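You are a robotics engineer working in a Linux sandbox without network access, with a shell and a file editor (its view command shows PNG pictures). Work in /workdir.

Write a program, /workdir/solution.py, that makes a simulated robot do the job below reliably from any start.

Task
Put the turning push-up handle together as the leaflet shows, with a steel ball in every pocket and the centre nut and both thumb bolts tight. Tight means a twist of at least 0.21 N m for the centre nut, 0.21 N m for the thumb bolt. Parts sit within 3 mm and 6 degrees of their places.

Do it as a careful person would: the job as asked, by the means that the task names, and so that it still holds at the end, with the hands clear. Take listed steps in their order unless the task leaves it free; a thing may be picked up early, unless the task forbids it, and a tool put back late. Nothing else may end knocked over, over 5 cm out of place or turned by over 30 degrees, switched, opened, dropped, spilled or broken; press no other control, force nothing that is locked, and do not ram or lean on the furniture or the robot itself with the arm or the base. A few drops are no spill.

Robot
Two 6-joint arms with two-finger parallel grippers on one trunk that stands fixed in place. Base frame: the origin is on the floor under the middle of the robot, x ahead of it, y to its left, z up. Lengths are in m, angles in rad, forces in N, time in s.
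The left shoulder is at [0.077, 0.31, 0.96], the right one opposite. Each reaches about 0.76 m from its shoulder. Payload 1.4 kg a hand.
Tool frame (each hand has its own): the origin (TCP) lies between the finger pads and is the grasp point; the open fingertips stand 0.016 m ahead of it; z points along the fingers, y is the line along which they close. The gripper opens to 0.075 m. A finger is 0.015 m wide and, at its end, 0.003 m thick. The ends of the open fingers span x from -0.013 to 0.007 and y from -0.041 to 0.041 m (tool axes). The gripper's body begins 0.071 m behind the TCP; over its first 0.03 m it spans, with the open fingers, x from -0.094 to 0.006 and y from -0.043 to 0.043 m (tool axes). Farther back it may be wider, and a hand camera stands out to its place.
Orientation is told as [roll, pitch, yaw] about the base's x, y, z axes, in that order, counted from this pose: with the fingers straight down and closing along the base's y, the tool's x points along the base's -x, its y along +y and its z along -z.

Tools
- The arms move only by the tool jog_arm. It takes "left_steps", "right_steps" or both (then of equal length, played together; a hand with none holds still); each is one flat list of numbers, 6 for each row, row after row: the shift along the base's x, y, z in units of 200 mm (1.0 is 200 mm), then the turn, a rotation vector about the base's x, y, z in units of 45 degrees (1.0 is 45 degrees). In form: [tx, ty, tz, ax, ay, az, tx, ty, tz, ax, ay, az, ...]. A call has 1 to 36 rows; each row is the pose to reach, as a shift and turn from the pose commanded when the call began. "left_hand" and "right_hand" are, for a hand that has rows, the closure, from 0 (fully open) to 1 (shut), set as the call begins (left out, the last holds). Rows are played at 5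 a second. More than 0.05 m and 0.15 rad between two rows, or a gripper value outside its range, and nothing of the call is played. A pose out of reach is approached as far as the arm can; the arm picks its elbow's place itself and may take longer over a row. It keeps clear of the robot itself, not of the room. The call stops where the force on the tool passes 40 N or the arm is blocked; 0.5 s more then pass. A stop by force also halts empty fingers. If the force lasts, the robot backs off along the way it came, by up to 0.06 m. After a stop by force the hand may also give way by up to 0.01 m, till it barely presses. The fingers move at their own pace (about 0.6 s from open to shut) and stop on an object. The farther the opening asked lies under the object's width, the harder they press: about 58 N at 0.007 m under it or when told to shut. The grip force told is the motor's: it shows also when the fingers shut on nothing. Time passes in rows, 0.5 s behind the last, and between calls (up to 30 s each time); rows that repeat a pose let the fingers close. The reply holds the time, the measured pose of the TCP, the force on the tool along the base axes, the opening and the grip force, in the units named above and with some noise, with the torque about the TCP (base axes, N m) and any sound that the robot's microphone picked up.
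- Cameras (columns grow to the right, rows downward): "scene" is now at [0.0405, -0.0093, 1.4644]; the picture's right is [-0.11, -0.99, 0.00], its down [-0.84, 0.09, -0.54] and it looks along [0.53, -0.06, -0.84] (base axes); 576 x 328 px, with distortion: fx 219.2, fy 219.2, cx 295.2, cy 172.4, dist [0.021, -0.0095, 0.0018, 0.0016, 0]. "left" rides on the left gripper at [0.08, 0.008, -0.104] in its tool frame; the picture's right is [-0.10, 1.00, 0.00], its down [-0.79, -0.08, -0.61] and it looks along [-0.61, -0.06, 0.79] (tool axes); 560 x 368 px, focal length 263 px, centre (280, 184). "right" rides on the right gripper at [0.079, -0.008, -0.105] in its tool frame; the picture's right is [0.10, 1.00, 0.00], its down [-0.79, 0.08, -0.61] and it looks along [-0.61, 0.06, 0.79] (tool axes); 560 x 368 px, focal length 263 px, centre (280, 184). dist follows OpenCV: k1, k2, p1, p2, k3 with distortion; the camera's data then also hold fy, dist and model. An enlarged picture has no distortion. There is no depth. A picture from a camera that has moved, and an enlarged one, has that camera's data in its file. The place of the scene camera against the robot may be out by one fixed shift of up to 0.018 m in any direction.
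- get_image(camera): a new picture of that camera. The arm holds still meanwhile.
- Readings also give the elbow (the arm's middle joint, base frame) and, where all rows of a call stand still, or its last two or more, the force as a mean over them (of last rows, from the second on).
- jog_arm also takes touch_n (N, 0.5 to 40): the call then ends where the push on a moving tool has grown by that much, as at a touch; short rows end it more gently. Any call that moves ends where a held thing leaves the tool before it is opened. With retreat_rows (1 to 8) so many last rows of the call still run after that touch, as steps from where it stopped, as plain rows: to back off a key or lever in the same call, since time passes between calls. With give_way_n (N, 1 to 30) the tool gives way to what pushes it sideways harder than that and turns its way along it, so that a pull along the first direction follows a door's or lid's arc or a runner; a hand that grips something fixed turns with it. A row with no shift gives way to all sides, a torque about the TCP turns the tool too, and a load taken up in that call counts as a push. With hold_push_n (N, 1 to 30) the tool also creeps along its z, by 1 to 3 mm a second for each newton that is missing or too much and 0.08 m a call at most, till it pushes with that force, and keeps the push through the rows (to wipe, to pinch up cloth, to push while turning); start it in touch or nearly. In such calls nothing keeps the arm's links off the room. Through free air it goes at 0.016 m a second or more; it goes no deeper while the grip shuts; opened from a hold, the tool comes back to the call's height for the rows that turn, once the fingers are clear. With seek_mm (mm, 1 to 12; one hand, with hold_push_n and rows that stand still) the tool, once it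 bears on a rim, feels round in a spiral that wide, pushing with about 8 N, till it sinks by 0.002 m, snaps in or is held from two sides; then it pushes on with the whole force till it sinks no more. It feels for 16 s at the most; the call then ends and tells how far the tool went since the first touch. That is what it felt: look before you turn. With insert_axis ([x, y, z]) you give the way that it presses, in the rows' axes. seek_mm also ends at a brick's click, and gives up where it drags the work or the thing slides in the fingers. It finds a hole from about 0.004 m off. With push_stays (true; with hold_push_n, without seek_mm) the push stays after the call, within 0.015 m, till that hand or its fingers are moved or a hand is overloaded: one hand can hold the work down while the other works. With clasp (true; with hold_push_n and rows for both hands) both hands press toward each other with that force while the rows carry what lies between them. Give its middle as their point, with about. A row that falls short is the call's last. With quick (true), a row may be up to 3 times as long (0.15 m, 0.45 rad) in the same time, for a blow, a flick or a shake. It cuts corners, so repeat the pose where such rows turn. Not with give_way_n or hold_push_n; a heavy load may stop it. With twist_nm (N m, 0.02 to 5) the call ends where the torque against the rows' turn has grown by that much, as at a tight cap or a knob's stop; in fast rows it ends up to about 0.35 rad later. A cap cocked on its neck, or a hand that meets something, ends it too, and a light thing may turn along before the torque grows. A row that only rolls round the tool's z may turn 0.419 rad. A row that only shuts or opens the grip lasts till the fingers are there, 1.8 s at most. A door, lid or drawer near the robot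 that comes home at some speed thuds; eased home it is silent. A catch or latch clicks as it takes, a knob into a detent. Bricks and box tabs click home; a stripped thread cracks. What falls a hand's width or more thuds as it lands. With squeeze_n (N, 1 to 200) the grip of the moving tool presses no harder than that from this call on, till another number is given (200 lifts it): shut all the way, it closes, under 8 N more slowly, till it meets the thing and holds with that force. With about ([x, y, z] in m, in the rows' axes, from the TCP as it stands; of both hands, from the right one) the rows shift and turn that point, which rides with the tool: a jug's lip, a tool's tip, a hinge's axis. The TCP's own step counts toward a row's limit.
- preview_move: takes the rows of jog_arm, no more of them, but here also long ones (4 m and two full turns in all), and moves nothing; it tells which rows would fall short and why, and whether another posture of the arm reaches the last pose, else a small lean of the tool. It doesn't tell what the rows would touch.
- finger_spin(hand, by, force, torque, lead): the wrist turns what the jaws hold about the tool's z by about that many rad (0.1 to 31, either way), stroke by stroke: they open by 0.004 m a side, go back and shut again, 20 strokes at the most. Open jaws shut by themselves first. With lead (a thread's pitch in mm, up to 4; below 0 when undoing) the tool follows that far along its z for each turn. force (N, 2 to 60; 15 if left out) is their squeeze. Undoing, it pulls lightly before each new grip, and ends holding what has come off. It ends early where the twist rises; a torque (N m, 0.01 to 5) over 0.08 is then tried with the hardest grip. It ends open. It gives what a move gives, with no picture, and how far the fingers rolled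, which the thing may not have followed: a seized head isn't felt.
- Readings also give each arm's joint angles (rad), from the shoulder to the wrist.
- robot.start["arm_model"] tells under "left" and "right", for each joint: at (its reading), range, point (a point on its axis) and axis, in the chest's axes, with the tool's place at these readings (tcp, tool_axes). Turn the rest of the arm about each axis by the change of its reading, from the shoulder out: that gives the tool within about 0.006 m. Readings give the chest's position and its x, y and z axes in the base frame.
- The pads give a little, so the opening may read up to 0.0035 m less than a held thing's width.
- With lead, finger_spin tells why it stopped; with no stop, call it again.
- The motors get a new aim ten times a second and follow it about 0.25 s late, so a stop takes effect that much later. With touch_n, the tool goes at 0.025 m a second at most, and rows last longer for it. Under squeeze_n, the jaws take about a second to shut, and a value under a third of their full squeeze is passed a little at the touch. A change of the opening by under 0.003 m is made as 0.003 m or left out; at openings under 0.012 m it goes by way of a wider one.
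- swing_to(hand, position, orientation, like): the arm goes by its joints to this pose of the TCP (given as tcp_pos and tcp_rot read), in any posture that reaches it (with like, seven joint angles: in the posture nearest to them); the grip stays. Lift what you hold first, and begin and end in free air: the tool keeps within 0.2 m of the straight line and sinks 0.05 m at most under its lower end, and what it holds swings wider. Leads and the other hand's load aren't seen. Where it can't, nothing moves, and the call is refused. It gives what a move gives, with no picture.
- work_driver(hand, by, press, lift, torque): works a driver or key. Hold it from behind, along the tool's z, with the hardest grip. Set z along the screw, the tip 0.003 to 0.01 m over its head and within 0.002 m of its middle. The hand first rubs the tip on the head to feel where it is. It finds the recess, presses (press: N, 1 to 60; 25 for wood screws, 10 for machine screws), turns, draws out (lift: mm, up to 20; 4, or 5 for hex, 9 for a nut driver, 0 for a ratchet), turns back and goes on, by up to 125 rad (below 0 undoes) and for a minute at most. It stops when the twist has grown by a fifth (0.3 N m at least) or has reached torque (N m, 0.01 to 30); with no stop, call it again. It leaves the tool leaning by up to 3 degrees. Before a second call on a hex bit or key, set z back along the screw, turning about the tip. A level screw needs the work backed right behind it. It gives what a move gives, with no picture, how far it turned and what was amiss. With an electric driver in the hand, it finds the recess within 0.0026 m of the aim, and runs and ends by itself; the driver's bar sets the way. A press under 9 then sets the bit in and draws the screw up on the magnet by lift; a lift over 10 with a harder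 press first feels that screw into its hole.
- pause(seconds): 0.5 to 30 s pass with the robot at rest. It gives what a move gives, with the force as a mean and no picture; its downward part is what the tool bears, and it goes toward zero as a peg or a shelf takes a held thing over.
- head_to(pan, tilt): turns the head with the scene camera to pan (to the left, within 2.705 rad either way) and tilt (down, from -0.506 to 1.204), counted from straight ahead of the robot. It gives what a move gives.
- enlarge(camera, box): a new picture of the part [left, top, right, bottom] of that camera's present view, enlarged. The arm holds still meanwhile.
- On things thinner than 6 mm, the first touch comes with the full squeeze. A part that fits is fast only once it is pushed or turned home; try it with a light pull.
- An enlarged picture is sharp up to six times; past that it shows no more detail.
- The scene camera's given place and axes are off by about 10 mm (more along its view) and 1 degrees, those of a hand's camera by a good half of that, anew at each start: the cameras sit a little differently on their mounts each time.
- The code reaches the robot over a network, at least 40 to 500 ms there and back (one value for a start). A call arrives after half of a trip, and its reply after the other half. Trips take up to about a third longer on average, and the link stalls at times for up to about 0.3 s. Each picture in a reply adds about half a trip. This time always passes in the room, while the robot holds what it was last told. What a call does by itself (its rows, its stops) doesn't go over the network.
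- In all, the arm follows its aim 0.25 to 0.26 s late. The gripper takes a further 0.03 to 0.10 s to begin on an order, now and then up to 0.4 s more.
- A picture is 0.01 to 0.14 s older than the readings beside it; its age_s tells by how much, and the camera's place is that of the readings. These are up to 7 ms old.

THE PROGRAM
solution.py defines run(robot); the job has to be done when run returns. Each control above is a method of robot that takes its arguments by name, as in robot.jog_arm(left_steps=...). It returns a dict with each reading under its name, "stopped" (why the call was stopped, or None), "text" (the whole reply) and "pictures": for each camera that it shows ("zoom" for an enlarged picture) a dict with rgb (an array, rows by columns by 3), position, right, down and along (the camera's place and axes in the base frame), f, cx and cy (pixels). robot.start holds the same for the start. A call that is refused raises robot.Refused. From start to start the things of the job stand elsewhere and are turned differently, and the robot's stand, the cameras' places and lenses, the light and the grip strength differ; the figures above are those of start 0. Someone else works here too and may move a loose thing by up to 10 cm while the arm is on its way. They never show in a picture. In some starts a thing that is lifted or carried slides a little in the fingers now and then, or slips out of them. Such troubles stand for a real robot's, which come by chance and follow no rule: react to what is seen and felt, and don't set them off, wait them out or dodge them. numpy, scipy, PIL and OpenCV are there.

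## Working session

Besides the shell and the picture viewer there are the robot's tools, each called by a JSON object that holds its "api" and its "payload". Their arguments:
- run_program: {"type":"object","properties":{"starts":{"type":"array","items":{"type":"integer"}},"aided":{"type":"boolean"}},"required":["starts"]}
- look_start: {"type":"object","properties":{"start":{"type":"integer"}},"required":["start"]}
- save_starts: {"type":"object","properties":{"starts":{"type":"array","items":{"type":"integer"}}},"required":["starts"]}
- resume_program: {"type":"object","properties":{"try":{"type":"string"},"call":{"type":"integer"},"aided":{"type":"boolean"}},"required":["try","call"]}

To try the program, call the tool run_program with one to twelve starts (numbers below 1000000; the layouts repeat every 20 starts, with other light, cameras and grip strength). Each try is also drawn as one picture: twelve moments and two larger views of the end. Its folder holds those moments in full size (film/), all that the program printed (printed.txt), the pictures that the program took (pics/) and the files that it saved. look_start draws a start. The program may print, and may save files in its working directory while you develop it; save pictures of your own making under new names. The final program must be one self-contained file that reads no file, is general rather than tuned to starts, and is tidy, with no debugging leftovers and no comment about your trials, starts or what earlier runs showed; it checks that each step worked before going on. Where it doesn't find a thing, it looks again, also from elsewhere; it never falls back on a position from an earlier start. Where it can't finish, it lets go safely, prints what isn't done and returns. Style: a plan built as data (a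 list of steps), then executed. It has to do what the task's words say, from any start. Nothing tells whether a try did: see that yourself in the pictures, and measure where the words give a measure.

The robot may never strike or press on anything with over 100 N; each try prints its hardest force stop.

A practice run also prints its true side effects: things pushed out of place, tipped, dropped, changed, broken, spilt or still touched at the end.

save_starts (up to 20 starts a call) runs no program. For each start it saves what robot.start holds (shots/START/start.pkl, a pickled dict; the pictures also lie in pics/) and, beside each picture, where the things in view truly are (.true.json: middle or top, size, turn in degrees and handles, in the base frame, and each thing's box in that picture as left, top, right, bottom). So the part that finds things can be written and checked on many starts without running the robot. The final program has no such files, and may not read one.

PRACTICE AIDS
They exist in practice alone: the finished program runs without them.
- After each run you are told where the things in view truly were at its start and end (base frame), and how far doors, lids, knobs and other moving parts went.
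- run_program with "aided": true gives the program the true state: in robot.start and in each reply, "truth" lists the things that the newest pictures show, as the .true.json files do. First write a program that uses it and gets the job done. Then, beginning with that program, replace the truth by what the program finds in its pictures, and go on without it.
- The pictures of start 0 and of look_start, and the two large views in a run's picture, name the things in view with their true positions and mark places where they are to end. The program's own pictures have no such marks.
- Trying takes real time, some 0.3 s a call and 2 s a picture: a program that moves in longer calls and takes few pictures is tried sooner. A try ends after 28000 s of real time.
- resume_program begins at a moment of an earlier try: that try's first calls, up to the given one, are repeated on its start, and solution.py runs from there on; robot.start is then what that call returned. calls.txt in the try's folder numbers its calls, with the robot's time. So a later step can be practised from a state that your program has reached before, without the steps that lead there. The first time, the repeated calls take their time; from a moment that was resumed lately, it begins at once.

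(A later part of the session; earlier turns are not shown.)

```bash
cd /workdir; cat src/g_calibrate.py src/h_grasp.py dev/rig.py
```

```text
# ---------------------------------------------------------------- calibration

WIDE = (12, 9, 6, 4, 3, 2, 1.5, 1, 1)


def root(weight, floor):
    """Square root of an information matrix, after a floor is put under its spreads."""
    spread = np.linalg.inv(weight + belief(0.05, 0.5)) + np.linalg.inv(floor)
    return np.linalg.cholesky(np.linalg.inv(spread)).T


class Calibration:
    """Finds an arm's errors from the sight of its own fingers and of things that rest on the table."""

    def __init__(self, arm):
        self.arm, self.sightings, self.fingers = arm, [], None

    def add(self, view, found, thing):
        self.sightings.append((inverse(self.arm.hand, view.read, True), inv(view.camera) @ found.pose,
                               root(found.weight, belief(0.0007, 0.15 * DEG)), thing))

    def solve(self, fixed=()):
        """Fits the errors, with the places of the things seen; a sighting that doesn't agree counts little."""
        arm = self.arm
        things = list(dict.fromkeys(sighting[3] for sighting in self.sightings))
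        firmness = np.concatenate([[1 / (0.0003 if thing in fixed else 0.02)] * 2 + [2.0] for thing in things])

        def place(x, thing):
            dx, dy, turn = x[18:].reshape(-1, 3)[things.index(thing)]
            return moved(thing.pose, np.array([dx, dy, 0, 0, 0, turn]))

        def misses(x):
            arm.assume(x[:18])
            out = [x[:18] / ERROR_SPREADS, x[18:] * firmness]
            for q, seen, weight, thing in self.sightings:
                miss = weight @ offset(place(x, thing), arm.at(q) @ arm.mount @ seen)
                out.append(miss / (1 + miss @ miss / 25) ** 0.25)
            if self.fingers:
                seen, weight = self.fingers
                out.append(weight @ offset(np.eye(4), arm.mount @ seen))
            return np.concatenate(out)

        result = least_squares(misses, np.r_[arm.errors, np.zeros(len(firmness))], x_scale=0.01, max_nfev=12)
        arm.assume(result.x[:18])
        for thing, T in [(thing, place(result.x, thing)) for thing in things]:
            thing.pose = T
        note("  rms", np.sqrt(np.mean(result.fun ** 2)).round(2)) if len(self.sightings) >= 7 else 0  # DEV

    def see_fingers(self):
        """Finds where the camera sits, from the fingers at two openings."""
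        arm, views, shapes = self.arm, [], []
        for gap in (0.04, FULL_GAP):
            arm.open_to(gap, 4)
            view = arm.view(apply(arm.tool, (0, 0, 0.005)), 0.042)
            view.camera, view.screens = arm.mount, []
            views.append(view)
            shapes.append(finger_shape(arm.gap)[0])
        prior, fits = belief(0.008, 0.25 * DEG), []
        for depth in (-0.012, -0.006, 0, 0.006, 0.012):
            T = pose(p=depth * arm.mount[:3, 2])
            for view, shape in zip(views, shapes):
                start = slide(view, shape, T, 0.018, level=False)[0]
                fits.append(fit(views, shapes, start, prior, np.eye(4), spreads=WIDE[2:]))
        best = max(fits, key=lambda found: found.quality)
        note("  fingers", round(best.quality, 2))  # DEV
        if best.quality > 0.55:
            self.fingers = inv(arm.mount) @ best.pose, root(best.weight, belief(0.0002, 0.3 * DEG))


def search(view, thing, reach, prior, screens=(), turns=(0.0,), level=True):
    """The best fit of a thing that may be up to `reach` from where it is believed to be."""
    shape, starts = thing.kind.shape, []
    for turn in turns:
        starts.append(slide(view, shape, thing.pose @ pose(rz(turn)), reach, screens, level))
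    starts = [T for T, _ in sorted(starts, key=lambda start: -start[1])[:2]]
    fits = [fit([view], shape, T, prior, screens=screens, spreads=spreads) for T in starts for spreads in (WIDE, WIDE[3:])]
    return max(fits, key=lambda found: found.quality)


def calibrate(room, arm, base, fixed, count=7):
    """Looks at the base from postures that differ as much as can be."""
    arm.assume(np.zeros(18))
    arm.open_to(FULL_GAP)
    calibration, visited = Calibration(arm), []
    for attempt in range(2 * count):
        tools = room.vantages(arm, base.middle, 0.11 if attempt < 2 else 0.085, 0.04 if attempt < 2 else 0.025)
        if not len(tools):
            tools = room.vantages(arm, base.middle, 0.15)
        q = arm.joints(tools)
        if visited:
            apart = np.min([np.linalg.norm((q - seen) * (2, 1, 1, 1, 1.5, 0.8), axis=1) for seen in visited], 0)
            choice = np.argmax(np.minimum(apart, 1.4) - 0.1 * abs(q - visited[-1]).max(1))
        else:
            choice = np.argmin(abs(q[:, 3:]).sum(1))
        visited.append(q[choice])
        room.travel(arm, tools[choice])
        known = len(calibration.sightings)
        view = arm.view(base.middle, (0.13, 0.1, 0.085)[min(known, 2)])
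        reach = (0.045, 0.03, 0.015)[min(known, 2)]
        found = sighting(view, base, reach, room.screens(base))
        note("  cal", arm.hand, attempt, round(found.quality, 2), mm(offset(base.pose, found.pose)))  # DEV
        if found.quality > base.kind.clear:
            calibration.add(view, found, base)
            calibration.solve([base] if fixed else [])
        if not calibration.fingers and len(calibration.sightings) >= 3:
            calibration.see_fingers()
        if len(calibration.sightings) >= count and calibration.fingers:
            calibration.solve([base] if fixed else [])
            note("  errors", mm(arm.errors))  # DEV
            return
    raise Trouble(f"the {arm.hand} arm could not be calibrated on the base")


def sighting(view, thing, reach, screens):
    """Fits all six degrees of a large thing's pose, for a camera that may be some degrees out."""
    prior = belief(0.02, 0.1)
    best = search(view, thing, reach, prior, screens, (0.0, -0.08, 0.08), level=False)
    chance = np.random.default_rng(0)
    for _ in range(8):
        if best.quality > 0.75:
            break
        start = moved(best.pose, chance.normal(0, (0.002, 0.002, 0.005, 0.04, 0.04, 0.05)))
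        best = max(best, fit([view], thing.kind.shape, start, prior, screens=screens, spreads=WIDE),
                   key=lambda found: found.quality)
    return best
# ---------------------------------------------------------------- choosing grasps

SPARE = 0.014       # by how much the fingers open wider than the thing they take


@dataclass(eq=False)
class Grasps:
    tools: np.ndarray       # the tool's poses in the part's frame
    width: np.ndarray
    opening: np.ndarray
    skew: np.ndarray        # by how much the closing fingers turn the lying part about the vertical

    def __add__(self, other):
        return Grasps(*(np.concatenate(pair) for pair in zip(vars(self).values(), vars(other).values())))

    def taking(self, origin):
        """The tool's poses for a part that lies at `origin`."""
        tools, turns = origin @ self.tools, Rotation.from_rotvec(np.outer(self.skew, EZ)).as_matrix()
        return stack(turns @ tools[:, :3, :3], tools[:, :3, 3] + 0.012 * tools[:, :3, 2], 0.012 * EZ)


def pinch_point(depth):
    """The point between the pads that lies `depth` behind the fingertips."""
    return np.array([0.0005, 0, 0.016 - depth])


def pinches(kind, point, width, depth, yaws, pitches, leans=(0,), rolls=(0,), spare=SPARE, skew=0):
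    """Grasps with a point of the part `depth` behind the fingertips. The angles, in degrees, are those of
    tool_turn and a roll about the part's x."""
    turns = [rx(roll * DEG) @ tool_turn(*np.multiply(angles, DEG))
             for roll, *angles in itertools.product(rolls, yaws, pitches, leans)]
    tools, spheres = stack(np.array(turns), point, pinch_point(depth)), hand_spheres(width + 0.003)
    P = np.einsum("nij,kj->nki", tools[:, :3, :3], spheres[:, :3]) + tools[:, None, :3, 3]
    tools = tools[(distance_to(kind.solids, P) - spheres[:, 3]).min(1) > -0.0005]
    return Grasps(tools, *(np.full(len(tools), value) for value in (width, width + spare, skew * DEG)))


@functools.cache
def fitting_grasps(kind):
    """The grasps with which a part can be fitted into the handle."""
    round_about, pitches = range(0, 360, 15), range(-30, 41, 10)
    if kind is BALL:
        return pinches(kind, (0, 0, 0), 0.016, 0.0045, round_about, pitches, (-15, 0, 15))
    if kind is BUSH:
        return pinches(kind, (0, 0, 0.017), 0.02, 0.009, round_about, pitches)
    if kind is NUT:
        return pinches(kind, (0, 0, 0.011), 0.03, 0.006, range(0, 360, 60), pitches)
    if kind is UPRIGHT:
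        return pinches(kind, (0, 0, 0.042), 0.022, 0.011, round_about, pitches)
    if kind is DISC:
        return (pinches(kind, (SOCKET_X, 0, 0.019), 0.032, 0.007, round_about, pitches)
                + pinches(kind, (-SOCKET_X, 0, 0.019), 0.032, 0.007, round_about, pitches))
    if kind is BAR:
        return pinches(kind, (0, 0, 0), 0.0325, 0.008, (0, 180), pitches, rolls=range(0, 360, 10))
    return pinches(kind, (0, 0, 0.085), 0.029, 0.007, range(0, 360, 10), (-55, -60, -65, -70))


@functools.cache
def moving_grasps(kind):
    """The grasps with which a part can be moved on the table."""
    round_about, pitches = range(0, 360, 10), range(-60, 61, 5)
    if kind is BOLT:
        steep, flat = ([side * (90 + slant) for slant in pitches if (abs(slant) < 30) == upright for side in (1, -1)]
                       for upright in (True, False))
        sets = [pinches(kind, (0, 0, 0.085), 0.029, 0.006, round_about, steep + flat),
                pinches(kind, (0, 0, 0.0832), 0.0157, -0.005, round_about, (0,), (90, -90))]
        for depth, slants in ((0.004, steep), (0.001, flat)):
            sets.append(pinches(kind, (0, 0, 0.062), 0.006, depth, round_about, slants))
            sets += [pinches(kind, (0, 0, 0.048), 0.006, depth, round_about, slants, spare=0.026, skew=skew)
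                     for skew in (-55, -40, -20, 20, 40, 55)]
    elif kind is BAR:
        sets = [pinches(kind, (x, 0, 0), 0.0325, 0.005, (0, 180), pitches, rolls=round_about, spare=0.01)
                for x in (-0.025, 0, 0.025)]
        sets += [pinches(kind, (x, 0, 0), 0.0325, 0.007, (0, 180), pitches, rolls=round_about, spare=0.02, skew=skew)
                 for x in (-0.015, 0.015) for skew in (-20, 20)]
    else:
        point, width, depth, steps = {BALL: ((0, 0, 0), 0.016, 0.0045, 15), BUSH: ((0, 0, 0.017), 0.02, 0.007, 15),
                                      NUT: ((0, 0, 0.011), 0.03, 0.005, 30), UPRIGHT: ((0, 0, 0.042), 0.022, 0.008, 15),
                                      DISC: ((SOCKET_X, 0, 0.019), 0.032, 0.007, 15)}[kind]
        sets = [fitting_grasps(kind), pinches(kind, point, width, depth, range(0, 360, steps), pitches, spare=0.01)]
    return sum(sets[1:], sets[0])


def alike(kind, T):
    """The poses in which a part is as good as at T."""
    if kind is BAR:
        return np.array([T @ pose(R) for R in (np.eye(3), rz(np.pi), rx(np.pi), ry(np.pi))])
    return np.array([T @ pose(rz(2 * np.pi * k / 36)) for k in range(36)])


def retreat(tools):
    """The direction in which a hand comes to a grasp and leaves it."""
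    return unit(EZ - tools[..., :3, 2])


def strain(arm, tools):
    """A cost for postures near the arm's limits or far from upright; infinite beyond the limits."""
    q = arm.joints(tools)
    room = slack(q)
    slant = 0.5 * np.arccos(np.clip(-tools[..., 2, 2], -1, 1)) ** 2 + tools[..., 2, 1] ** 2
    return np.where(room > 0.06, 25 * np.maximum(0.3 - room, 0) ** 2 + 0.05 * q[..., 5] ** 2 + 3 * slant, np.inf)


def crowding(gaps, least=0.0):
    return np.where(gaps > least, np.maximum(1 - gaps / 0.006, 0) ** 2 + 0.3 * np.maximum(1 - gaps / 0.012, 0), np.inf)


@dataclass(eq=False)
class Way:
    """How an arm takes a thing from where it lies and brings it to a target."""
    cost: float
    arm: Arm
    thing: Thing
    tool: np.ndarray        # where the tool takes it
    grasp: np.ndarray       # the tool's pose in the thing's frame, once it is held
    width: float
    opening: float
    skew: float
    target: np.ndarray

    def fits(self, gap):
        """Whether fingers that have shut to this gap hold the thing."""
        return -min(0.005, 0.6 * self.width) < gap - self.width < 0.005 + 0.02 * abs(self.skew)


class Errand:
    """The ways to bring a thing to one of some target poses, coming from `rise` above; each target has its price."""

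    def __init__(self, room, thing, grasps, targets, rise, prices=0.0):
        self.room, self.thing, self.grasps = room, thing, grasps
        self.targets, self.rise, self.prices, self.known = targets, rise, prices, {}

    def placing(self, arm, k):
        """The least cost of putting the thing down with one of the grasps, and its target."""
        if (arm, k) not in self.known:
            tools = self.targets @ self.grasps.tools[k]
            cost = self.prices + np.maximum(strain(arm, tools), strain(arm, all_shifted(tools, self.rise * EZ)))
            chosen = np.flatnonzero(np.isfinite(cost))
            gaps = [self.room.clearance(arm, all_shifted(tools[chosen], up * EZ), self.grasps.width[k] + 0.008,
                                        [self.thing]) for up in (0, self.rise / 2)] if len(chosen) else [[]]
            cost[chosen] += crowding(np.min(gaps, 0), -0.002)
            self.known[arm, k] = cost.min(), self.targets[cost.argmin()]
        return self.known[arm, k]

    def picking(self, arm, tools):
        """What it costs to take the thing by each of the grasps, with the tool at these poses."""
        cost = np.maximum(strain(arm, tools), strain(arm, all_shifted(tools, 0.03 * retreat(tools))))
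        cost += 2.0 * (self.grasps.skew != 0) + abs(self.grasps.skew)
        cost[(tools[:, 2, 2] > -0.3) | (abs(tools[:, 2, 1]) > 0.6)] = np.inf
        for opening in np.unique(self.grasps.opening):
            chosen = np.flatnonzero(np.isfinite(cost) & (self.grasps.opening == opening))
            T, ignore = tools[chosen], [] if self.grasps.skew[chosen].any() else [self.thing]
            if len(T):
                cost[chosen] += crowding(np.min([
                    self.room.clearance(arm, all_shifted(T, back * retreat(T)), opening, ignore, floor=TABLE_Z - 0.001)
                    for back in (0, 0.012, 0.03)], 0))
        return cost

    def best(self, arms, origin=None):
        """The cheapest way, from where the thing lies or from another pose; None if there is none."""
        grasps, way = self.grasps, None
        tools = grasps.taking(self.thing.pose if origin is None else origin)
        for arm in arms:
            costs = self.picking(arm, tools)
            for k in np.argsort(costs)[:120]:
                if costs[k] >= (way.cost if way else np.inf):
                    break
                cost, target = self.placing(arm, k)
                if costs[k] + cost < (way.cost if way else np.inf):
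                    way = Way(costs[k] + cost, arm, self.thing, tools[k], grasps.tools[k], grasps.width[k],
                              grasps.opening[k], grasps.skew[k], target)
        return way


@dataclass(eq=False)
class Stance:
    """How an arm stands over a knob: it turns clockwise through the yaws, at one pitch."""
    cost: float
    arm: Arm
    pitch: float
    yaws: np.ndarray

    def tool(self, yaw, point, depth):
        return stack([tool_turn(yaw, self.pitch)], point, pinch_point(depth))[0]


def best_stance(room, arms, point, depth, gap, ignore, spans):
    """The cheapest stance over a point for a turn by one of the spans (degrees), or None."""
    best, yaws = None, np.arange(180, -180, -10) * DEG
    for arm, pitch in itertools.product(arms, np.array([0, 12, 20, 25, 30, 35, 40]) * DEG):
        tools = stack(np.array([tool_turn(yaw, pitch) for yaw in yaws]), point, pinch_point(depth))
        cost = np.maximum(strain(arm, tools), strain(arm, all_shifted(tools, 0.015 * EZ)))
        chosen = np.flatnonzero(np.isfinite(cost))
        if len(chosen):
            cost[chosen] += crowding(room.clearance(arm, tools[chosen], gap, ignore), -0.002)
        for span in spans:
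            steps = span // 10
            total = np.max([np.roll(cost, -k) for k in range(steps + 1)], 0) + 0.5 * (span < max(spans))
            if total.min() < (best.cost if best else np.inf):
                best = Stance(total.min(), arm, pitch, yaws[total.argmin()] - np.linspace(0, span * DEG, span // 7 + 1))
    return best
"""Dev harness: logging proxy, notes, checkpoints."""
import glob,pickle,json,sys,time,os,traceback
def note(*a): print(*a)
def brief(t): return ' | '.join(l for l in t.split('\n') if l and not l.startswith(('left_','right_','chest','head pan','clock','left joints','right joints')))[:300]
def mm(x): return (np.array(x)*1000).round(1)
for _f in sorted(glob.glob(os.environ.get('SRC',globals().get('SRC','/workdir/src'))+'/*.py')): exec(compile(open(_f).read(),_f,'exec'))
np.set_printoptions(precision=3,suppress=True,linewidth=170,legacy='1.25')
KINDS={k.name:k for k in (BASE,BALL,BUSH,NUT,UPRIGHT,DISC,BAR,BOLT,TRAY,REST,BLOCK)}
NAMES={'handle base':BASE,'steel ball':BALL,'bronze bush':BUSH,'centre nut':NUT,'upright':UPRIGHT,'turning disc':DISC,'grip bar':BAR,'thumb bolt':BOLT}
class Logged:
    def __init__(s,robot):
        s.robot=robot; s.start=robot.start; s.Refused=robot.Refused; s.n=0; s.pics=0; s.f=open('calls.pkl','wb'); s.truth=robot.start.get('truth') or []; s.last=robot.start
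        s.dump('start',{},robot.start)
    def dump(s,name,k,r):
        e={a:b for a,b in r.items() if a!='pictures'}
        e['pictures']={c:{a:b for a,b in p.items() if a!='rgb'} for c,p in r.get('pictures',{}).items()}
        pickle.dump((name,k,e),s.f); s.f.flush()
    def __getattr__(s,name):
        def call(**k):
            r=getattr(s.robot,name)(**k); s.n+=1; s.dump(name,k,r)
            if 'clock' in r: s.last=r
            if r.get('truth'): s.truth=r['truth']
            if name=='jog_arm':
                t=brief(r['text'])
                if any(w in t for w in ('thud','crack','click','sound','micro')): print('   SOUND',s.n,t)
            return r
        return call
def calls(folder):
    f=open(f'/workdir/runs/{folder}/calls.pkl','rb'); out=[]
    while True:
        try: out.append(pickle.load(f))
        except EOFError: return out
def slants(way): return [round(float(np.degrees(np.arccos(-T[2,2])))) for T in (way.tool,way.target@way.grasp)]
def surveyed(bench,finder):
    low={}
    for n,sc,ok,_ in finder.log:
        if ok: low[n]=min(low.get(n,9),sc)
    miss=[k.name for k,n in STOCK.items() if sum(t.kind is k for t in bench.room.things)<n]
    print('  survey base',bench.handle['base'].middle,'weak',{k:v for k,v in low.items() if v<.4},'missing',miss,'built',len(bench.handle))
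    if not os.path.exists('map.pkl'): pickle.dump(dict(rgb=finder.view.rgb,f=finder.view.f,cx=finder.view.centre[0]+.5,cy=finder.view.centre[1]+.5,**dict(zip(('right','down','along','position'),finder.view.told[:3].T))),open('map.pkl','wb'))
def ball_dev(bench,arm,ball):
    e=[k for k in bench.empty_pockets() if norm((bench.pocket(k)-ball.pose)[:3,3])>.01]
    if e: print('  EMPTY',end=''); bench.measure(arm,Thing(BALL,bench.pocket(e[0])),reach=.003)
MID={'base':.027,'ball':0,'bush':.013,'disc':.013,'nut':.0083,'upright':.0305,'bar':0,'bolt':.0455}
def look_dev(bench,arm,part,place):
    if not bench.robot.truth: return
    def err(kind,T):
        p=apply(T,MID[kind.name]*EZ); c=[np.array(t['centre']) for t in bench.robot.truth if NAMES.get(t['name']) is kind]
        return min((p-x for x in c),key=norm) if c else np.full(3,np.nan)
    e=err(arm.load.kind,arm.held)-err(part.kind,part.pose); d=unit(place[:3,3]-(arm.tool@arm.mount)[:3,3]); h=unit(d*(1,1,0))
    print('  LOOK',arm.load.kind.name,'at',mm((arm.held-place)[:3,3]),'err fwd/side/up',mm([e@h,e@np.cross(EZ,h),e[2]]),'sight',round(np.degrees(np.arccos(-d[2]))),'tilt',round(tilt(arm.held)/DEG,1))
class P_(pickle.Pickler):
    def persistent_id(s,o):
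        if isinstance(o,Kind): return o.name
        if isinstance(o,Logged): return 'robot'
def save(bench,name):
    def enc(o):
        if isinstance(o,Kind): return ('K',o.name)
    ids={}
    def conv(o):
        if isinstance(o,Kind): return ('$kind',o.name)
        if isinstance(o,Logged): return ('$robot',)
        if type(o).__name__ in ('Bench','Room','Arm','Thing','Table','Way'):
            if id(o) in ids: return ('$ref',id(o))
            ids[id(o)]=1; return ('$obj',id(o),type(o).__name__,{k:conv(v) for k,v in vars(o).items()})
        if isinstance(o,list): return [conv(v) for v in o]
        if isinstance(o,dict): return {k:conv(v) for k,v in o.items()}
        return o
    pickle.dump(conv(bench),open(name,'wb'))
def load(path,robot=None):
    objs={}
    def back(o):
        if isinstance(o,tuple) and len(o) and isinstance(o[0],str) and o[0][0]=='$':
            if o[0]=='$kind': return KINDS[o[1]]
            if o[0]=='$robot': return robot
            if o[0]=='$ref': return objs[o[1]]
            x=objs[o[1]]=object.__new__(globals()[o[2]])
            for k,v in o[3].items(): setattr(x,k,back(v))
            return x
        if isinstance(o,list): return [back(v) for v in o]
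        if isinstance(o,dict): return {k:back(v) for k,v in o.items()}
        return o
    return back(pickle.load(open(path,'rb')))
def truth_near(robot,bench):
    b=[t for t in robot.truth if t['name']=='handle base'] ; c=np.array(b[0]['centre']) if b else bench.handle['base'].middle
    return ' '.join(f"{t['name'].split()[-1]}{mm(np.array(t['centre'])-c*(1,1,0)-(0,0,.74)).round().astype(int).tolist()}{'t%d'%t['tilt'] if t['tilt'] else ''}".replace(' ','') for t in robot.truth if t['name'] in NAMES and norm((np.array(t['centre'])-c)[:2])<.08 and (t['name']!='steel ball' or 'bush' not in bench.handle))
def dev_run(robot,**k):
    out=sys.stdout; sys.stdout=open('log.txt','w',buffering=1)
    try: dev_run_(robot,**k)
    finally: sys.stdout=out; L=open('log.txt').read().split('\n'); print([l[:70] for l in L if l[:1] not in ' S'][-4:])
def dev_run_(robot,resume=None,upto=99):
    robot=Logged(robot); first=0; t0=time.time()
    if resume:
        folder,first=resume; bench=load(f'/workdir/runs/{folder}/step{first}.pkl',robot)
    else: bench=Bench(robot)
    for index,step in list(enumerate(PLAN))[first:upto]:
        save(bench,f'step{index}.pkl'); print(f'STEP {index} {step.what} @call {robot.n} t={time.time()-t0:.0f}')
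        try: ok=carry_out(bench,step)
        except Exception: print('CRASH',traceback.format_exc()[-900:]); return
        if robot.truth and index>1: print('  TRUTH',truth_near(robot,bench))
        if not ok:
            print('FAILED',index,step.what)
            try: bench.make_safe()
            except Trouble as e: print('safe',e)
            return
    save(bench,f'step{upto}.pkl'); print('DONE @call',robot.n,f't={time.time()-t0:.0f}')
```

```bash
cd /workdir; cat src/j_survey.py; cat dev/off.py dev/tr.py dev/sum.py dev/mont.py dev/ed.py
```

```text
# ---------------------------------------------------------------- finding things on the table

MAP_PIXEL = 0.0008
MAP_LOW, MAP_HIGH = np.array([0.1, -0.72]), np.array([0.86, 0.72])


def overhead(views):
    """Joins pictures taken from one point into one that looks straight down on the table."""
    eye = views[0].camera[:3, 3]
    height, width = np.round((MAP_HIGH - MAP_LOW) / MAP_PIXEL).astype(int)
    rows, columns = np.mgrid[:height, :width].astype(np.float32)
    ground = np.stack([MAP_HIGH[0] - rows * MAP_PIXEL, MAP_HIGH[1] - columns * MAP_PIXEL, TABLE_Z + 0 * rows], -1)
    total, weights = np.zeros((height, width, 3), np.float32), np.full((height, width), 1e-9, np.float32)
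    for view in views:
        uv = view.pixels(ground).astype(np.float32)
        weight = (np.clip(np.minimum(uv, view.size - 1 - uv).min(-1), 0, 40) * (view.f / 1000) ** 6).astype(np.float32)
        total += weight[..., None] * view.colours(uv, view.rgb)
        weights += weight
    cy, cx = (MAP_HIGH - eye[:2]) / MAP_PIXEL + 0.5
    return View(dict(rgb=(total / weights[..., None]).astype(np.uint8), f=(eye[2] - TABLE_Z) / MAP_PIXEL, cx=cx, cy=cy,
                     right=-EY, down=-EX, along=-EZ, position=eye))


def hue_masks(view):
    """Where the picture has each of the colours that matter, judged against the table's."""
    tones = view.tones
    light, red, yellow = tones.mean(2), tones[..., 0] - tones[..., 1], tones[..., 1] - tones[..., 2]
    beige = (abs(yellow - 0.175) < 0.09) & (abs(red - 0.17) < 0.15) & (light > 4.2)
    if beige.sum() < 500:
        raise Trouble("no table in the picture")
    for _ in range(2):
        light, red, yellow = (channel - np.median(channel[beige]) for channel in (light, red, yellow))
        beige = (abs(yellow) < 0.06) & (abs(red) < 0.06) & (light > -0.7)
    neutral = (yellow < -0.07) & (red < 0.25) & view.rgb.any(2)
    smooth = cv2.GaussianBlur(light, (0, 0), 1.5)
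    return dict(table=beige, red=red > 0.35, wood=(yellow > 0.08) & (yellow < 0.3) & (red < 0.35), bronze=yellow > 0.29,
                dark=(red < 0.1) & (neutral & (smooth < -0.2) | (smooth < -0.7)), steel=neutral & (smooth > -0.33),
                white=neutral & (red < -0.035) & (light > 0.0))


def disk(radius):
    return cv2.getStructuringElement(cv2.MORPH_ELLIPSE, (2 * int(radius / MAP_PIXEL) + 1,) * 2)


def largest_patch(mask):
    """Convex outline of the largest patch in a mask, without its thin offshoots."""
    solid = ndimage.binary_fill_holes(np.pad(cv2.morphologyEx(mask.astype(np.uint8), cv2.MORPH_CLOSE, disk(0.002)),
                                             ((1, 0), (0, 0)), constant_values=1))[1:]
    solid = cv2.morphologyEx(solid.astype(np.uint8), cv2.MORPH_OPEN, disk(0.008))
    outlines = cv2.findContours(solid, cv2.RETR_EXTERNAL, cv2.CHAIN_APPROX_SIMPLE)[0]
    return cv2.convexHull(max(outlines, key=cv2.contourArea))[:, 0] if outlines else None


def silhouette(solids, project, size, grow=0.0):
    mask = np.zeros(size[::-1], np.uint8)
    for frame, half, is_round in solids:
        ring = [rz(a)[:2, 0] for a in np.arange(24) * np.pi / 12] if is_round else itertools.product((-1, 1), repeat=2)
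        P = apply(frame, [(half + grow) * (x, y, z) for x, y in ring for z in (-1, 1)])
        cv2.fillConvexPoly(mask, cv2.convexHull(np.round(8 * project(P)).astype(np.int32)), 1, shift=3)
    return mask > 0


def rests(turn, height, span, step=10):
    """Poses on the table with one turn, at headings up to `span` degrees."""
    return [pose(rz(yaw * DEG) @ turn, (0, 0, TABLE_Z + height)) for yaw in range(0, span, step)]


UP, FALLEN = np.eye(3), ry(np.pi / 2)
SIGNS = {  # a kind's colour, and for each way it can rest, the solids of that colour and the poses
    BASE: ("dark", [(BASE.solids[:1], rests(UP, 0, 60, 6))]),
    DISC: ("red", [(DISC.solids[:1], rests(UP, 0, 180, 6))]),
    TRAY: ("wood", [(TRAY.solids[:1], rests(UP, 0, 180, 6))]),
    BLOCK: ("wood", [(BLOCK.solids, rests(UP, 0, 180, 6))]),
    BAR: ("dark", [(BAR.solids, sum((rests(rx(roll * DEG), 0.016, 180) for roll in range(0, 180, 30)), []))]),
    REST: ("wood", [(REST.solids, rests(UP, 0, 180, 6))]),
    NUT: ("dark", [([cylinder(0.014, 0.006, 0.0166)], rests(UP, 0, 60, 15))]),
    BOLT: ("red", [(BOLT.solids[1:2], rests(ry(82.5 * DEG), 0.0028, 360, 6))]),
    BUSH: ("bronze", [(BUSH.solids, rests(UP, 0, 1)), (BUSH.solids, rests(FALLEN, 0.01, 180, 15))]),
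    UPRIGHT: ("steel", [([cylinder(0.0105, 0.054, 0.058)], rests(UP, 0, 1)),
                        ([cylinder(0.007, 0, SPIGOT_TOP)], rests(FALLEN, 0.011, 360))]),
    BALL: ("steel", [([cylinder(0.007, -0.001, 0.001)], rests(UP, BALL_RADIUS, 1))]),
}
FIXTURES = (TRAY, BLOCK, REST)
SUPPORTS = (BASE, DISC) + FIXTURES
SURE = 0.22


def play_about(thing, pivot, shifts, turns):
    """Information matrix for a thing that may shift along these vectors and turn about these, round a pivot."""
    spread, lever = np.zeros((6, 6)), np.eye(6)
    spread[:3, :3], spread[3:, 3:] = (np.transpose(vectors) @ vectors for vectors in (shifts, turns))
    lever[:3, 3:] = np.cross(np.eye(3), thing.pose[:3, 3] - pivot).T
    return np.linalg.inv(lever @ spread @ lever.T)


def resting(thing, shift, height):
    """What is believed of a loose thing: it may turn about the vertical and roll, but hardly tip."""
    tip = 0.04 if thing.kind is BOLT else 0.004
    return play_about(thing, thing.middle, np.diag([shift, shift, height]),
                      np.vstack([tip * np.eye(3), 0.1 * EZ, 0.25 * thing.axis]))


def along_sight(T, point, eye, rise):
    """T raised along the line of sight to one of its points."""
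    return shifted(T, (eye - point) * rise / (eye - point)[2])


def settled(thing, supports, eye):
    """The pose of a thing, found as if on the table, once it is raised onto what it lies on."""
    for support in supports if thing.kind not in SUPPORTS else ():
        _, half, is_round = support.kind.solids[0]
        rise = support.pose[2, 3] + 2 * half[2] - TABLE_Z
        if support.kind is REST:
            rise, half = 0.006, np.array([0.025, 0.008]) * (abs(thing.axis @ support.pose[:3, 0]) > 0.98)
        raised = Thing(thing.kind, along_sight(thing.pose, thing.middle, eye, rise))
        x, y, _ = abs(apply(inv(support.pose), raised.middle))
        if np.hypot(x, y) < half[0] if is_round else x < half[0] and y < half[1]:
            return raised.pose
    return thing.pose


class Finder:
    """Finds things in a picture from overhead: by colour and size first, then by their edges."""

    def __init__(self, view, blanks=()):
        self.view, self.masks, self.screens, self.supports = view, hue_masks(view), [], []
        self.blanks = blanks    # things that were looked for in vain
        self.log = []  # DEV
        self.covered, self.region = np.zeros(view.size[::-1], bool), np.ones(view.size[::-1], bool)

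    def keep_to(self, table):
        self.region = table.region(self.view, 0.03)
        self.masks["dark"] &= table.region(self.view, -0.002)
        self.masks["steel"] &= table.region(self.view, 0.03, -0.012)

    def explain(self, thing, grow=0.002):
        """Takes what a known thing accounts for out of the masks."""
        view, kind = self.view, thing.kind
        shadow = silhouette(thing.solids(), view.pixels, view.size, grow)
        for hue in ("wood",) if kind in FIXTURES else ("dark",) if kind is BASE else self.masks:
            self.masks[hue] = self.masks[hue] & ~shadow
        if kind is BASE and shadow.any():
            light = view.tones.mean(2)
            self.masks["steel"] &= ~shadow | (light > np.median(light[shadow]) + 0.22)
            self.masks["steel"] &= ~silhouette(thing.solids()[1:2], view.pixels, view.size, 0.002)
        if kind in SUPPORTS:
            self.supports.insert(0, thing)
        self.covered |= shadow
        self.screens.append((kind.shape, thing.pose))

    def spots(self, kind, patch, poses, count):
        """Where the kind's colour shows in the outline of the patch: for each spot the share and the poses."""
        mask = self.masks[SIGNS[kind][0]] + np.float32(0.6 * (kind in FIXTURES)) * self.covered
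        mask = cv2.resize(mask.astype(np.float32), None, fx=0.5, fy=0.5, interpolation=cv2.INTER_AREA)
        half, shares, known = int((1.1 * kind.radius + 0.008) / MAP_PIXEL / 2), [], {}
        for T in poses:
            solids, middle = [(T @ frame, *more) for frame, *more in patch], (T @ patch[0][0])[:3, 3]
            heading_matters = kind not in (BASE, DISC, NUT, BOLT)
            key = round(heading(T[:3, 0 if kind is BAR or kind in FIXTURES else 2]), 2) * heading_matters
            if key not in known:
                inner, near, far = (silhouette(solids, lambda P: half - (P - middle)[:, 1::-1] / MAP_PIXEL / 2,
                                               (2 * half + 1,) * 2, grow and grow + 0.08 * patch[0][1].max())
                                    for grow in (0, 0.003, 0.007))
                kernel = inner / inner.sum() - 0.7 * (far & ~near) / (far & ~near).sum()
                known[key] = cv2.filter2D(mask, -1, kernel.astype(np.float32), borderType=cv2.BORDER_CONSTANT)
            shares.append(known[key])
        best = np.max(list(known.values()), 0) * self.region[:2 * len(mask):2, :2 * mask.shape[1]:2]
        for _ in range(count):
            y, x = np.unravel_index(best.argmax(), best.shape)
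            if best[y, x] < 0.22:
                break
            middles = [(T, (T @ patch[0][0])[:3, 3]) for T, share in zip(poses, shares) if share[y, x] > 0.85 * best[y, x]]
            yield float(best[y, x]), [shifted(T, self.view.on_level((2 * x + 0.5, 2 * y + 0.5), middle[2]) - middle)
                                      for T, middle in middles]
            cv2.circle(best, (int(x), int(y)), int(0.55 * half), 0, -1)

    def candidates(self, kind, count, rise=0.0, height=0.004):
        """Scores and things fitted at the likeliest spots, the best first, and how high each seemed to float."""
        found, eye = [], self.view.camera[:3, 3]
        for patch, poses in SIGNS[kind][1]:
            for share, starts in self.spots(kind, patch, [shifted(T, rise * EZ) for T in poses], count):
                starts = [settled(Thing(kind, T), self.supports, eye) for T in starts]
                part = self.view.crop(Thing(kind, starts[0]).middle, 2 * kind.radius + 0.015)
                starts = sorted((slide(part, kind.shape, T, 0.003 + 0.12 * kind.radius, self.screens) for T in starts),
                                key=lambda start: -start[1])
                best = max((fit([part], kind.shape, T, resting(Thing(kind, T), 0.003, height), screens=self.screens,
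                                spreads=(3, 2, 1.5, 1, 1)) for T, _ in starts[:6]), key=lambda found: found.quality)
                thing = Thing(kind, best.pose)
                afloat = thing.middle[2] - Thing(kind, starts[0][0]).middle[2]
                thing.pose = along_sight(thing.pose, thing.middle, eye, -afloat)
                found.append((share * best.quality, thing, rise + afloat))
        return sorted(found, key=lambda entry: -entry[0])

    def find(self, kind, count):
        things = []
        for score, thing, _ in self.candidates(kind, 3 * count + 2) if count else ():
            doubted = [blank for blank in self.blanks if blank.kind is kind and score < 0.5]
            apart = all(norm(thing.middle - other.middle) > 0.014 for other in things + doubted)
            self.log.append((kind.name, round(score, 2), apart and len(things) < count, thing.middle))  # DEV
            if score > SURE and apart and len(things) < count:
                things.append(thing)
        for thing in things:
            self.explain(thing)
        return things

    def find_all(self, counts):
        """So many things of each kind, the large ones first, each on what it lies on."""
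        things = [thing for kind in SIGNS for thing in self.find(kind, counts.get(kind, 0))]
        for bar in (thing for thing in things if thing.kind is BAR):
            bar.pose = settled(bar, [thing for thing in things if thing.kind is REST], self.view.camera[:3, 3])
        return things

    def height_error(self):
        """How much higher than it is the table seems to be, judged by the size of the handle's base."""
        found = [entry for rise in (-0.04, -0.02, 0, 0.02, 0.04) for entry in self.candidates(BASE, 1, rise, 0.02)]
        if not found:
            raise Trouble("the handle's base isn't in view")
        return max(found, key=lambda entry: entry[0])[2]


class Table:
    """The table's outline, and the furniture round it, from the picture from overhead."""

    def __init__(self, finder):
        view, masks = finder.view, finder.masks
        top = largest_patch(cv2.morphologyEx(masks["table"].astype(np.uint8), cv2.MORPH_OPEN, disk(0.008)))
        if top is None:
            raise Trouble("the table isn't in view")
        corners = view.on_level(cv2.boxPoints(cv2.minAreaRect(top)), TABLE_Z)
        self.pose = standing(corners.mean(0), wrap(heading(corners[1] - corners[0]), np.pi / 2))
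        self.half = abs(apply(inv(self.pose), corners[0]))
        depth, width, _ = self.half
        self.furniture = [brick((depth, -2, 0), (depth + 1, 2, 2)),                 # wall
                          brick((-depth - 0.1, width + 0.04, 0), (1, 2, 0.23)),     # tool chest
                          brick((-0.05, -2, 0), (1, -width - 0.06, 0.09))]          # boxes on the side table
        self.leaflet = []
        sheet = largest_patch(masks["white"])
        if sheet is not None and cv2.contourArea(sheet) * MAP_PIXEL ** 2 > 0.01:
            P = apply(inv(self.pose), view.on_level(sheet, TABLE_Z))
            left, right = P[np.argmax(P @ (-1, 0.3, 0))], P[np.argmax(P @ (-1, -0.3, 0))]
            foot = pose(rz(heading(left - right) - np.pi / 2), (left + right) / 2)
            side = norm(left - right) / 2 + 0.005
            board, plate = brick((-0.003, -side, 0), (0.03, side, 0.32)), brick((0, -side, 0), (0.15, side, 0.003))
            self.leaflet = [(foot @ pose(ry(25 * DEG)) @ board[0], *board[1:]), (foot @ plate[0], *plate[1:])]

    def solids(self):
        return [(self.pose @ frame, *more) for frame, *more in self.furniture + self.leaflet]

    def region(self, view, aside, ahead=0.0):
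        """The part of a picture that shows the table top, and so much beyond its edges."""
        frame, half, _ = brick(-self.half - (ahead / 2, aside, 0), self.half + (ahead, aside, 0.001))
        top = silhouette([(self.pose @ frame, half, False)], view.pixels, view.size)
        return top & ~silhouette([(self.pose @ frame @ pose(p=(0.002 - half[0], 0, 0)), half * (0.06, 1, 1), False)
                                  for frame, half, _ in self.leaflet[:1]], view.pixels, view.size)

    def free_spots(self, margin):
        """Points on the table top, well inside its edges."""
        xs, ys = (np.arange(margin - half, half - margin, 0.02) for half in self.half[:2])
        return apply(self.pose, [(x, y, 0) for x in xs for y in ys])


def head_picture(robot):
    """The table as the head's camera sees it, put together from enlarged pictures."""
    robot.head_to(pan=0.0, tilt=1.0)
    whole, tiles = View(robot.get_image(camera="scene")["pictures"]["scene"]), []
    for x, y, span in [(0.52, 0, 0.75)] + list(itertools.product((0.3, 0.49, 0.68), (0.45, 0.15, -0.15, -0.45), [0.22])):
        point = np.array([x, y, TABLE_Z])
        size = whole.size / np.clip(whole.size[0] / 2 / (whole.scale(point) * span), 1, 6)
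        corner = np.clip(whole.pixels(point) - size / 2, 0, whole.size - size)
        reply = robot.enlarge(camera="scene", box=np.r_[corner, corner + size].round(2).tolist())
        tiles.append(View(reply["pictures"]["zoom"]))
    return overhead(tiles)
exec(open('/workdir/dev/rig.py').read())
from PIL import Image
def grid(ims,cols,out='/workdir/pics/m.png'):
    h=max(i.shape[0] for i in ims); w=max(i.shape[1] for i in ims); W=np.zeros((h*((len(ims)+cols-1)//cols),w*cols,3),np.uint8)
    for k,i in enumerate(ims): W[(k//cols)*h:(k//cols)*h+i.shape[0],(k%cols)*w:(k%cols)*w+i.shape[1]]=i
    Image.fromarray(W).save(out)
def draw(v,items,k=1,screens=(),text='',gamma=1):
    im=cv2.resize(v.rgb,None,fx=k,fy=k,interpolation=cv2.INTER_CUBIC)
    if gamma!=1: im=(255*(im/255.)**gamma).astype(np.uint8)
    for i,(sh,T) in enumerate(items):
        P,uv,n=v.trace(sh,T,screens,5)
        for u in uv: cv2.circle(im,tuple(np.round((u+.5)*k-.5).astype(int).tolist()),1 if k>1 else 0,[(0,255,0),(0,255,255),(255,255,0)][i%3],-1)
    if text: cv2.putText(im,text,(4,14),0,0.45,(255,255,0),1)
    return im
def opic(run,name):
    f=f'/workdir/runs/{run}/pics/{name}'; p=json.load(open(f+'.json')); p['rgb']=np.array(Image.open(f+'.png').convert('RGB')); return p
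def oarm(st,h):
    a=Arm.__new__(Arm); a.hand=h; a.load=a.grip=a.way=None; a.told_mount=st[h][2]; a.aim=st[h][1]; a.f=263.1; a.frame=np.array([560,368]); a.assume(st[h][0]); return a
def oview(run,name,a,gap):
    v=View(opic(run,name)); a.read=v.read=v.told@inv(a.told_mount); v.tool=a.tool; v.camera=v.tool@a.mount; v.screens=[(finger_shape(gap)[1],v.tool)]; return v
def ostate(run,name='state.pkl'): return pickle.load(open(f'/workdir/runs/{run}/{name}','rb'))
def names(run): return [os.path.basename(f)[:-4] for f in sorted(glob.glob(f'/workdir/runs/{run}/pics/*.png'),key=lambda f:int(f.split('/')[-1].split('_')[0]))]
# usage: tr.py RUN from to name...   -> truth of things relative to base along the calls
import sys
exec(open('/workdir/dev/rig.py').read())
run,a,b=sys.argv[1],int(sys.argv[2]),int(sys.argv[3]); C=calls(run)
for n in range(a,min(b,len(C))):
    name,k,r=C[n]; tr=r.get('truth') or []
    base=[t for t in tr if t['name']=='handle base']
    c=np.array(base[0]['centre'])*(1,1,0)+(0,0,.74) if base else np.zeros(3)
    hand='left' if any(x.startswith('left') for x in k) or k.get('camera')=='left' else 'right'
    print(n,name[:3],hand[0],mm(r[hand+'_tcp_pos']) if hand+'_tcp_pos' in r else '',r.get(hand+'_finger_gap',''),' '.join(f"{t['name'].split()[-1]}{mm(np.array(t['centre'])-c)}t{t['tilt']}" for t in tr if any(w in t['name'] for w in sys.argv[4:]) and (not base or norm(np.array(t['centre'])-c)<.15)))
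import sys,glob,re
for f in sorted(glob.glob(f'/workdir/runs/{sys.argv[1]}_start*/log.txt'),key=lambda f:int(f.split('start')[1].split('/')[0])):
    out=[];step='';prev=None
    for l in open(f).read().split('\n'):
        if l.startswith('STEP'): step=l.split()[1]+'@'+l.split('@call ')[1].split()[0]
        elif l and l[0]!=' ' or 'SOUND' in l:
            m=(step,l.split(': ',1)[-1].strip()[:int(sys.argv[2]) if len(sys.argv)>2 else 60])
            if m==prev: out[-1]+='+'
            else: out.append(f'[{m[0]}] {m[1]}')
            prev=m
    print(f.split('start')[1].split('/')[0],'|',' '.join(out)[:900])
import sys,glob,numpy as np
from PIL import Image
run=sys.argv[1]; fs=sorted(glob.glob(f'/workdir/runs/{run}/pics/*.png'),key=lambda f:int(f.split('/')[-1].split('_')[0]))
idx=[int(a) for a in sys.argv[3:]]; cols=int(sys.argv[2]); ims=[np.array(Image.open(fs[i]).convert('RGB')) for i in idx]
h=max(i.shape[0] for i in ims); w=max(i.shape[1] for i in ims); W=np.zeros((h*((len(ims)+cols-1)//cols),w*cols,3),np.uint8)
for k,i in enumerate(ims): W[(k//cols)*h:(k//cols)*h+i.shape[0],(k%cols)*w:(k%cols)*w+i.shape[1]]=i
Image.fromarray(W).save('/workdir/pics/m.png'); print(len(fs),[fs[i].split('/')[-1] for i in idx])
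def edit(p,*pairs):
    p='/workdir/'+p; s=open(p).read()
    for a,b in pairs:
        assert s.count(a)==1,(p,a,s.count(a)); s=s.replace(a,b)
    open(p,'w').write(s)
def between(p,a,b,new):
    p='/workdir/'+p; s=open(p).read(); i=s.index(a); j=s.index(b,i) if b else len(s); open(p,'w').write(s[:i]+new+s[j:])
```

```bash
cd /workdir; python dev/sum.py 048 50; awk '/^STEP 10/,/^STEP 11/' runs/048_start2/log.txt | grep -v peck | cut -c1-200 | head -60
```

```text
2 | [1@17] the left arm could not be calibrated on the base [10@317] the disc doesn't go in [10@317] the disc doesn't sit in its place [10@317] the handle's base isn't in view++ [10@317] FAILED 10 put the disc on the bush
5 | [8@223] the ball can't be taken so as to fit it++++ [8@223] FAILED 8 see that every pocket holds a ball
10 | [16@642] the bar doesn't go onto the uprights [17@1389] the bolt doesn't go in [17@1389] the bolt doesn't sit in its place [17@1389] the handle's bar isn't where it was++ [17@1389] FAILED 17 put the first bolt in
11 | [9@244] the left arm didn't get through a move (stopped in+ [9@244] the bush doesn't go in [12@694] the nut doesn't go in+ [16@1372] the bar isn't where it was seen [16@1372] the right arm didn't get through a move (stopped i++ [16@1372] the left arm didn't get through a move (out of rea [16@1372] FAILED 16 put the bar on the uprights
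12 | [10@280] the disc doesn't go in [12@550] the nut doesn't sit in its place [12@550] the nut isn't where it was seen+++ [12@550] FAILED 12 put the nut on the stud
13 | [9@244] thud | stopped in row 9 (left hand): the held thin [9@244] the left arm didn't get through a move (stopped in [9@244] the bush can't be taken so as to fit it+++ [9@244] FAILED 9 put the bush on the stud
14 | [3@99] the left arm didn't get through a move (stopped in+ [10@329] the disc doesn't go in++ [10@329] the disc can't be made out in the fingers [13@847] the nut doesn't get tight [13@847] the handle's nut isn't where it was++ [14@1416] the upright doesn't sit in its place [15@1486] the upright can't be taken so as to fit it++++ [15@1486] FAILED 15 put the second upright into its socket
15 | [8@227] the ball can't be taken so as to fit it++++ [8@227] FAILED 8 see that every pocket holds a ball
16 | [21@1198] DONE @call 1199 t=2381
17 | [12@358] the nut doesn't sit in its place [12@358] the nut isn't where it was seen+++ [12@358] FAILED 12 put the nut on the stud
18 | [9@248] the bush doesn't go in+ [16@1077] CRASH [:3, 3] - A[:3, 3], rotvec(B[:3, :3] @ A[:3, [16@1077] SVD did not converge
19 | [1@17] the left arm could not be calibrated on the base [7@253] the fingers missed the ball [7@253] the ball isn't where it was seen+++ [7@253] FAILED 7 put ball 6 into a pocket
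STEP 10 put the disc on the bush @call 317 t=575
  prices [0.3 0.3 0.3 0.3 0.4 0.4 0.4 0.5 0.5 4.2 1.  0.4 0.4 0.4 0.4 0.4 0.4 0.4]
 take disc [ 0.425 -0.135  0.75 ] right cost 0.05 [0, 0] [32. 46.] 0
  loose disc 0.95 499 [-1.4 -1.1 -0.5 -2.6 -0.8  4.3]
  loose disc 0.95 540 [ 0.  -0.1  0.4 -2.  -0.1 -1.3]
  load 0.94 494 [-0.1 -0.7  0.2  2.2 -1.3 -1.4] 0.0309
  load 0.92 495 [-0.1 -0.1  0.  -0.1  3.1 -0.9] 0.0309
  part base 0.92 149 [-1.5  0.8  1.5 -0.9  1.   1.6]
  LOOK disc at [-0.3 -5.9  9.9] err fwd/side/up [ 0.5 -0.9 -0.1] sight 40 tilt 1.2
  load 0.92 495 [-0.   0.   0.   0.  -0.4  1.1] 0.0309
  part base 0.9 158 [ 0.5 -0.8 -0.2 -0.   0.9 -0. ]
  LOOK disc at [-2.1 -0.9 -0.5] err fwd/side/up [ 0.8 -0.2 -0.5] sight 44 tilt 0.1
  load 0.91 495 [-0.   0.1  0.1  0.2 -0.8  0.8] 0.0309
  part base 0.91 158 [-0.4  0.4 -0.3  0.3  1.1 -0. ]
  LOOK disc at [ 0.2 -0.1 -1.9] err fwd/side/up [ 0.2 -0.1  0.1] sight 43 tilt 0.2
  load 0.9 496 [-0.1  0.  -0.1 -0.4  1.2  1. ] 0.0309
  part base 0.9 158 [ 0.3  0.2  0.1  0.2  1.4 -0. ]
  LOOK disc at [ 0.7 -0.3 -2.4] err fwd/side/up [ 0.6 -0.5 -0.4] sight 43 tilt 0.4
  load 0.92 496 [-0.1  0.  -0.1 -0.3  2.8  0.9] 0.0309
  part base 0.89 159 [ 0.8 -0.3 -0.   0.2  1.3 -0. ]
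  LOOK disc at [ 0.6  0.  -2.9] err fwd/side/up [ 0.8 -0.1  0.1] sight 42 tilt 1.1
  load 0.92 495 [-0.1  0.  -0.1 -0.4  3.1  1. ] 0.0309
  part base 0.9 160 [-0.2  0.2  0.1 -0.1  1.2 -0. ]
  LOOK disc at [ 1.2 -0.1 -3.5] err fwd/side/up [ 0.4 -0.1 -0.5] sight 43 tilt 1.1
  load 0.92 497 [-0.1  0.1 -0.   0.4 -0.1  2.3] 0.0309
  part base 0.9 158 [ 0.3  0.2  0.2  0.1  1.3 -0. ]
  LOOK disc at [ 1.2  0.  -3.6] err fwd/side/up [ 0.4  0.  -0.6] sight 43 tilt 1.0
  load 0.91 500 [-0.1  0.  -0.  -0.2  1.5  1.2] 0.0309
  part base 0.91 160 [ 0.6 -0.3 -0.2 -0.   1.3 -0. ]
  LOOK disc at [ 1.2 -0.  -3.7] err fwd/side/up [ 0.5 -0.  -0.7] sight 42 tilt 1.2
  load 0.91 499 [-0.1  0.   0.   0.2 -0.1  1.6] 0.0309
  part base 0.92 157 [ 0.1  0.1 -0.1 -0.   1.3 -0. ]
  LOOK disc at [ 1.3 -0.1 -3.7] err fwd/side/up [-0.5  0.3 -0.7] sight 43 tilt 1.1
  load 0.93 499 [-0.1  0.1 -0.   0.1  0.4  2. ] 0.0309
  part base 0.91 159 [ 0.1  0.  -0.2 -0.1  1.3 -0. ]
  LOOK disc at [ 1.3  0.  -3.7] err fwd/side/up [ 0.5 -0.   0.3] sight 43 tilt 1.1
  load 0.92 499 [-0.   0.1  0.1  0.6 -3.2  2.5] 0.0309
  part base 0.9 161 [ 0.3 -0.  -0.   0.1  1.3 -0. ]
  LOOK disc at [ 1.3  0.  -4. ] err fwd/side/up [ 0.5 -0.   0. ] sight 43 tilt 1.0
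  load 0.91 502 [-0.1  0.1 -0.   0.   1.   1.5] 0.0309
  part base 0.91 159 [-0.2  0.8  0.1 -0.3  0.9 -0. ]
  LOOK disc at [ 1.3  0.1 -4. ] err fwd/side/up [ 0.2 -0.9  0. ] sight 42 tilt 1.2
put the disc on the bush: the disc doesn't go in
  load 0.92 503 [-0.1  0.1 -0.   0.3 -0.7  2.1] 0.0309
  survey base [0.403 0.086 0.752] weak {'ball': 0.39} missing [] built 8
  prices [0.3 0.3 0.3 0.3 0.4 0.4 0.4 0.5 0.5 4.2 1.8 0.5 0.5 0.4 0.4 0.4 0.4 0.4]
 take disc [ 0.423 -0.135  0.75 ] right cost 0.06 [0, 0] [32. 46.] 0
  loose disc 0.94 497 [-1.5 -1.1 -0.2 -2.4 -0.5  3.7]
  loose disc 0.93 517 [-0.1 -0.4  0.1 -2.5 -0.1 -1.9]
  load 0.95 482 [ 0.7 -0.6  0.3  0.1 -0.7  0.4] 0.0313
  load 0.91 485 [-0.1 -0.1 -0.   0.3  2.5  0.3] 0.0313
  part base 0.85 178 [-2.   0.7  0.6 -1.   1.   4.3]
  LOOK disc at [ 2.7 -4.8 10.6] err fwd/side/up [ 0.5 -0.8 -0.4] sight 40 tilt 1.0
  load 0.91 485 [-0.1  0.  -0.1 -0.7  2.1  0.5] 0.0313
  part base 0.89 156 [ 1.  -0.8  0.2  0.4  1.  -0. ]
  LOOK disc at [-1.8 -1.6  0.3] err fwd/side/up [ 0.1 -0.5 -0.7] sight 43 tilt 0.7
  load 0.93 485 [-0.  -0.  -0.  -0.2  0.8  0.1] 0.0313
  part base 0.92 158 [-0.6  0.4 -0.5  0.3  1.1 -0. ]
  LOOK disc at [ 0.6 -0.7  2.6] err fwd/side/up [ 0.3 -0.8 -0.4] sight 42 tilt 0.3
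  load 0.91 486 [-0.   0.   0.   0.   0.3 -0.1] 0.0313
```

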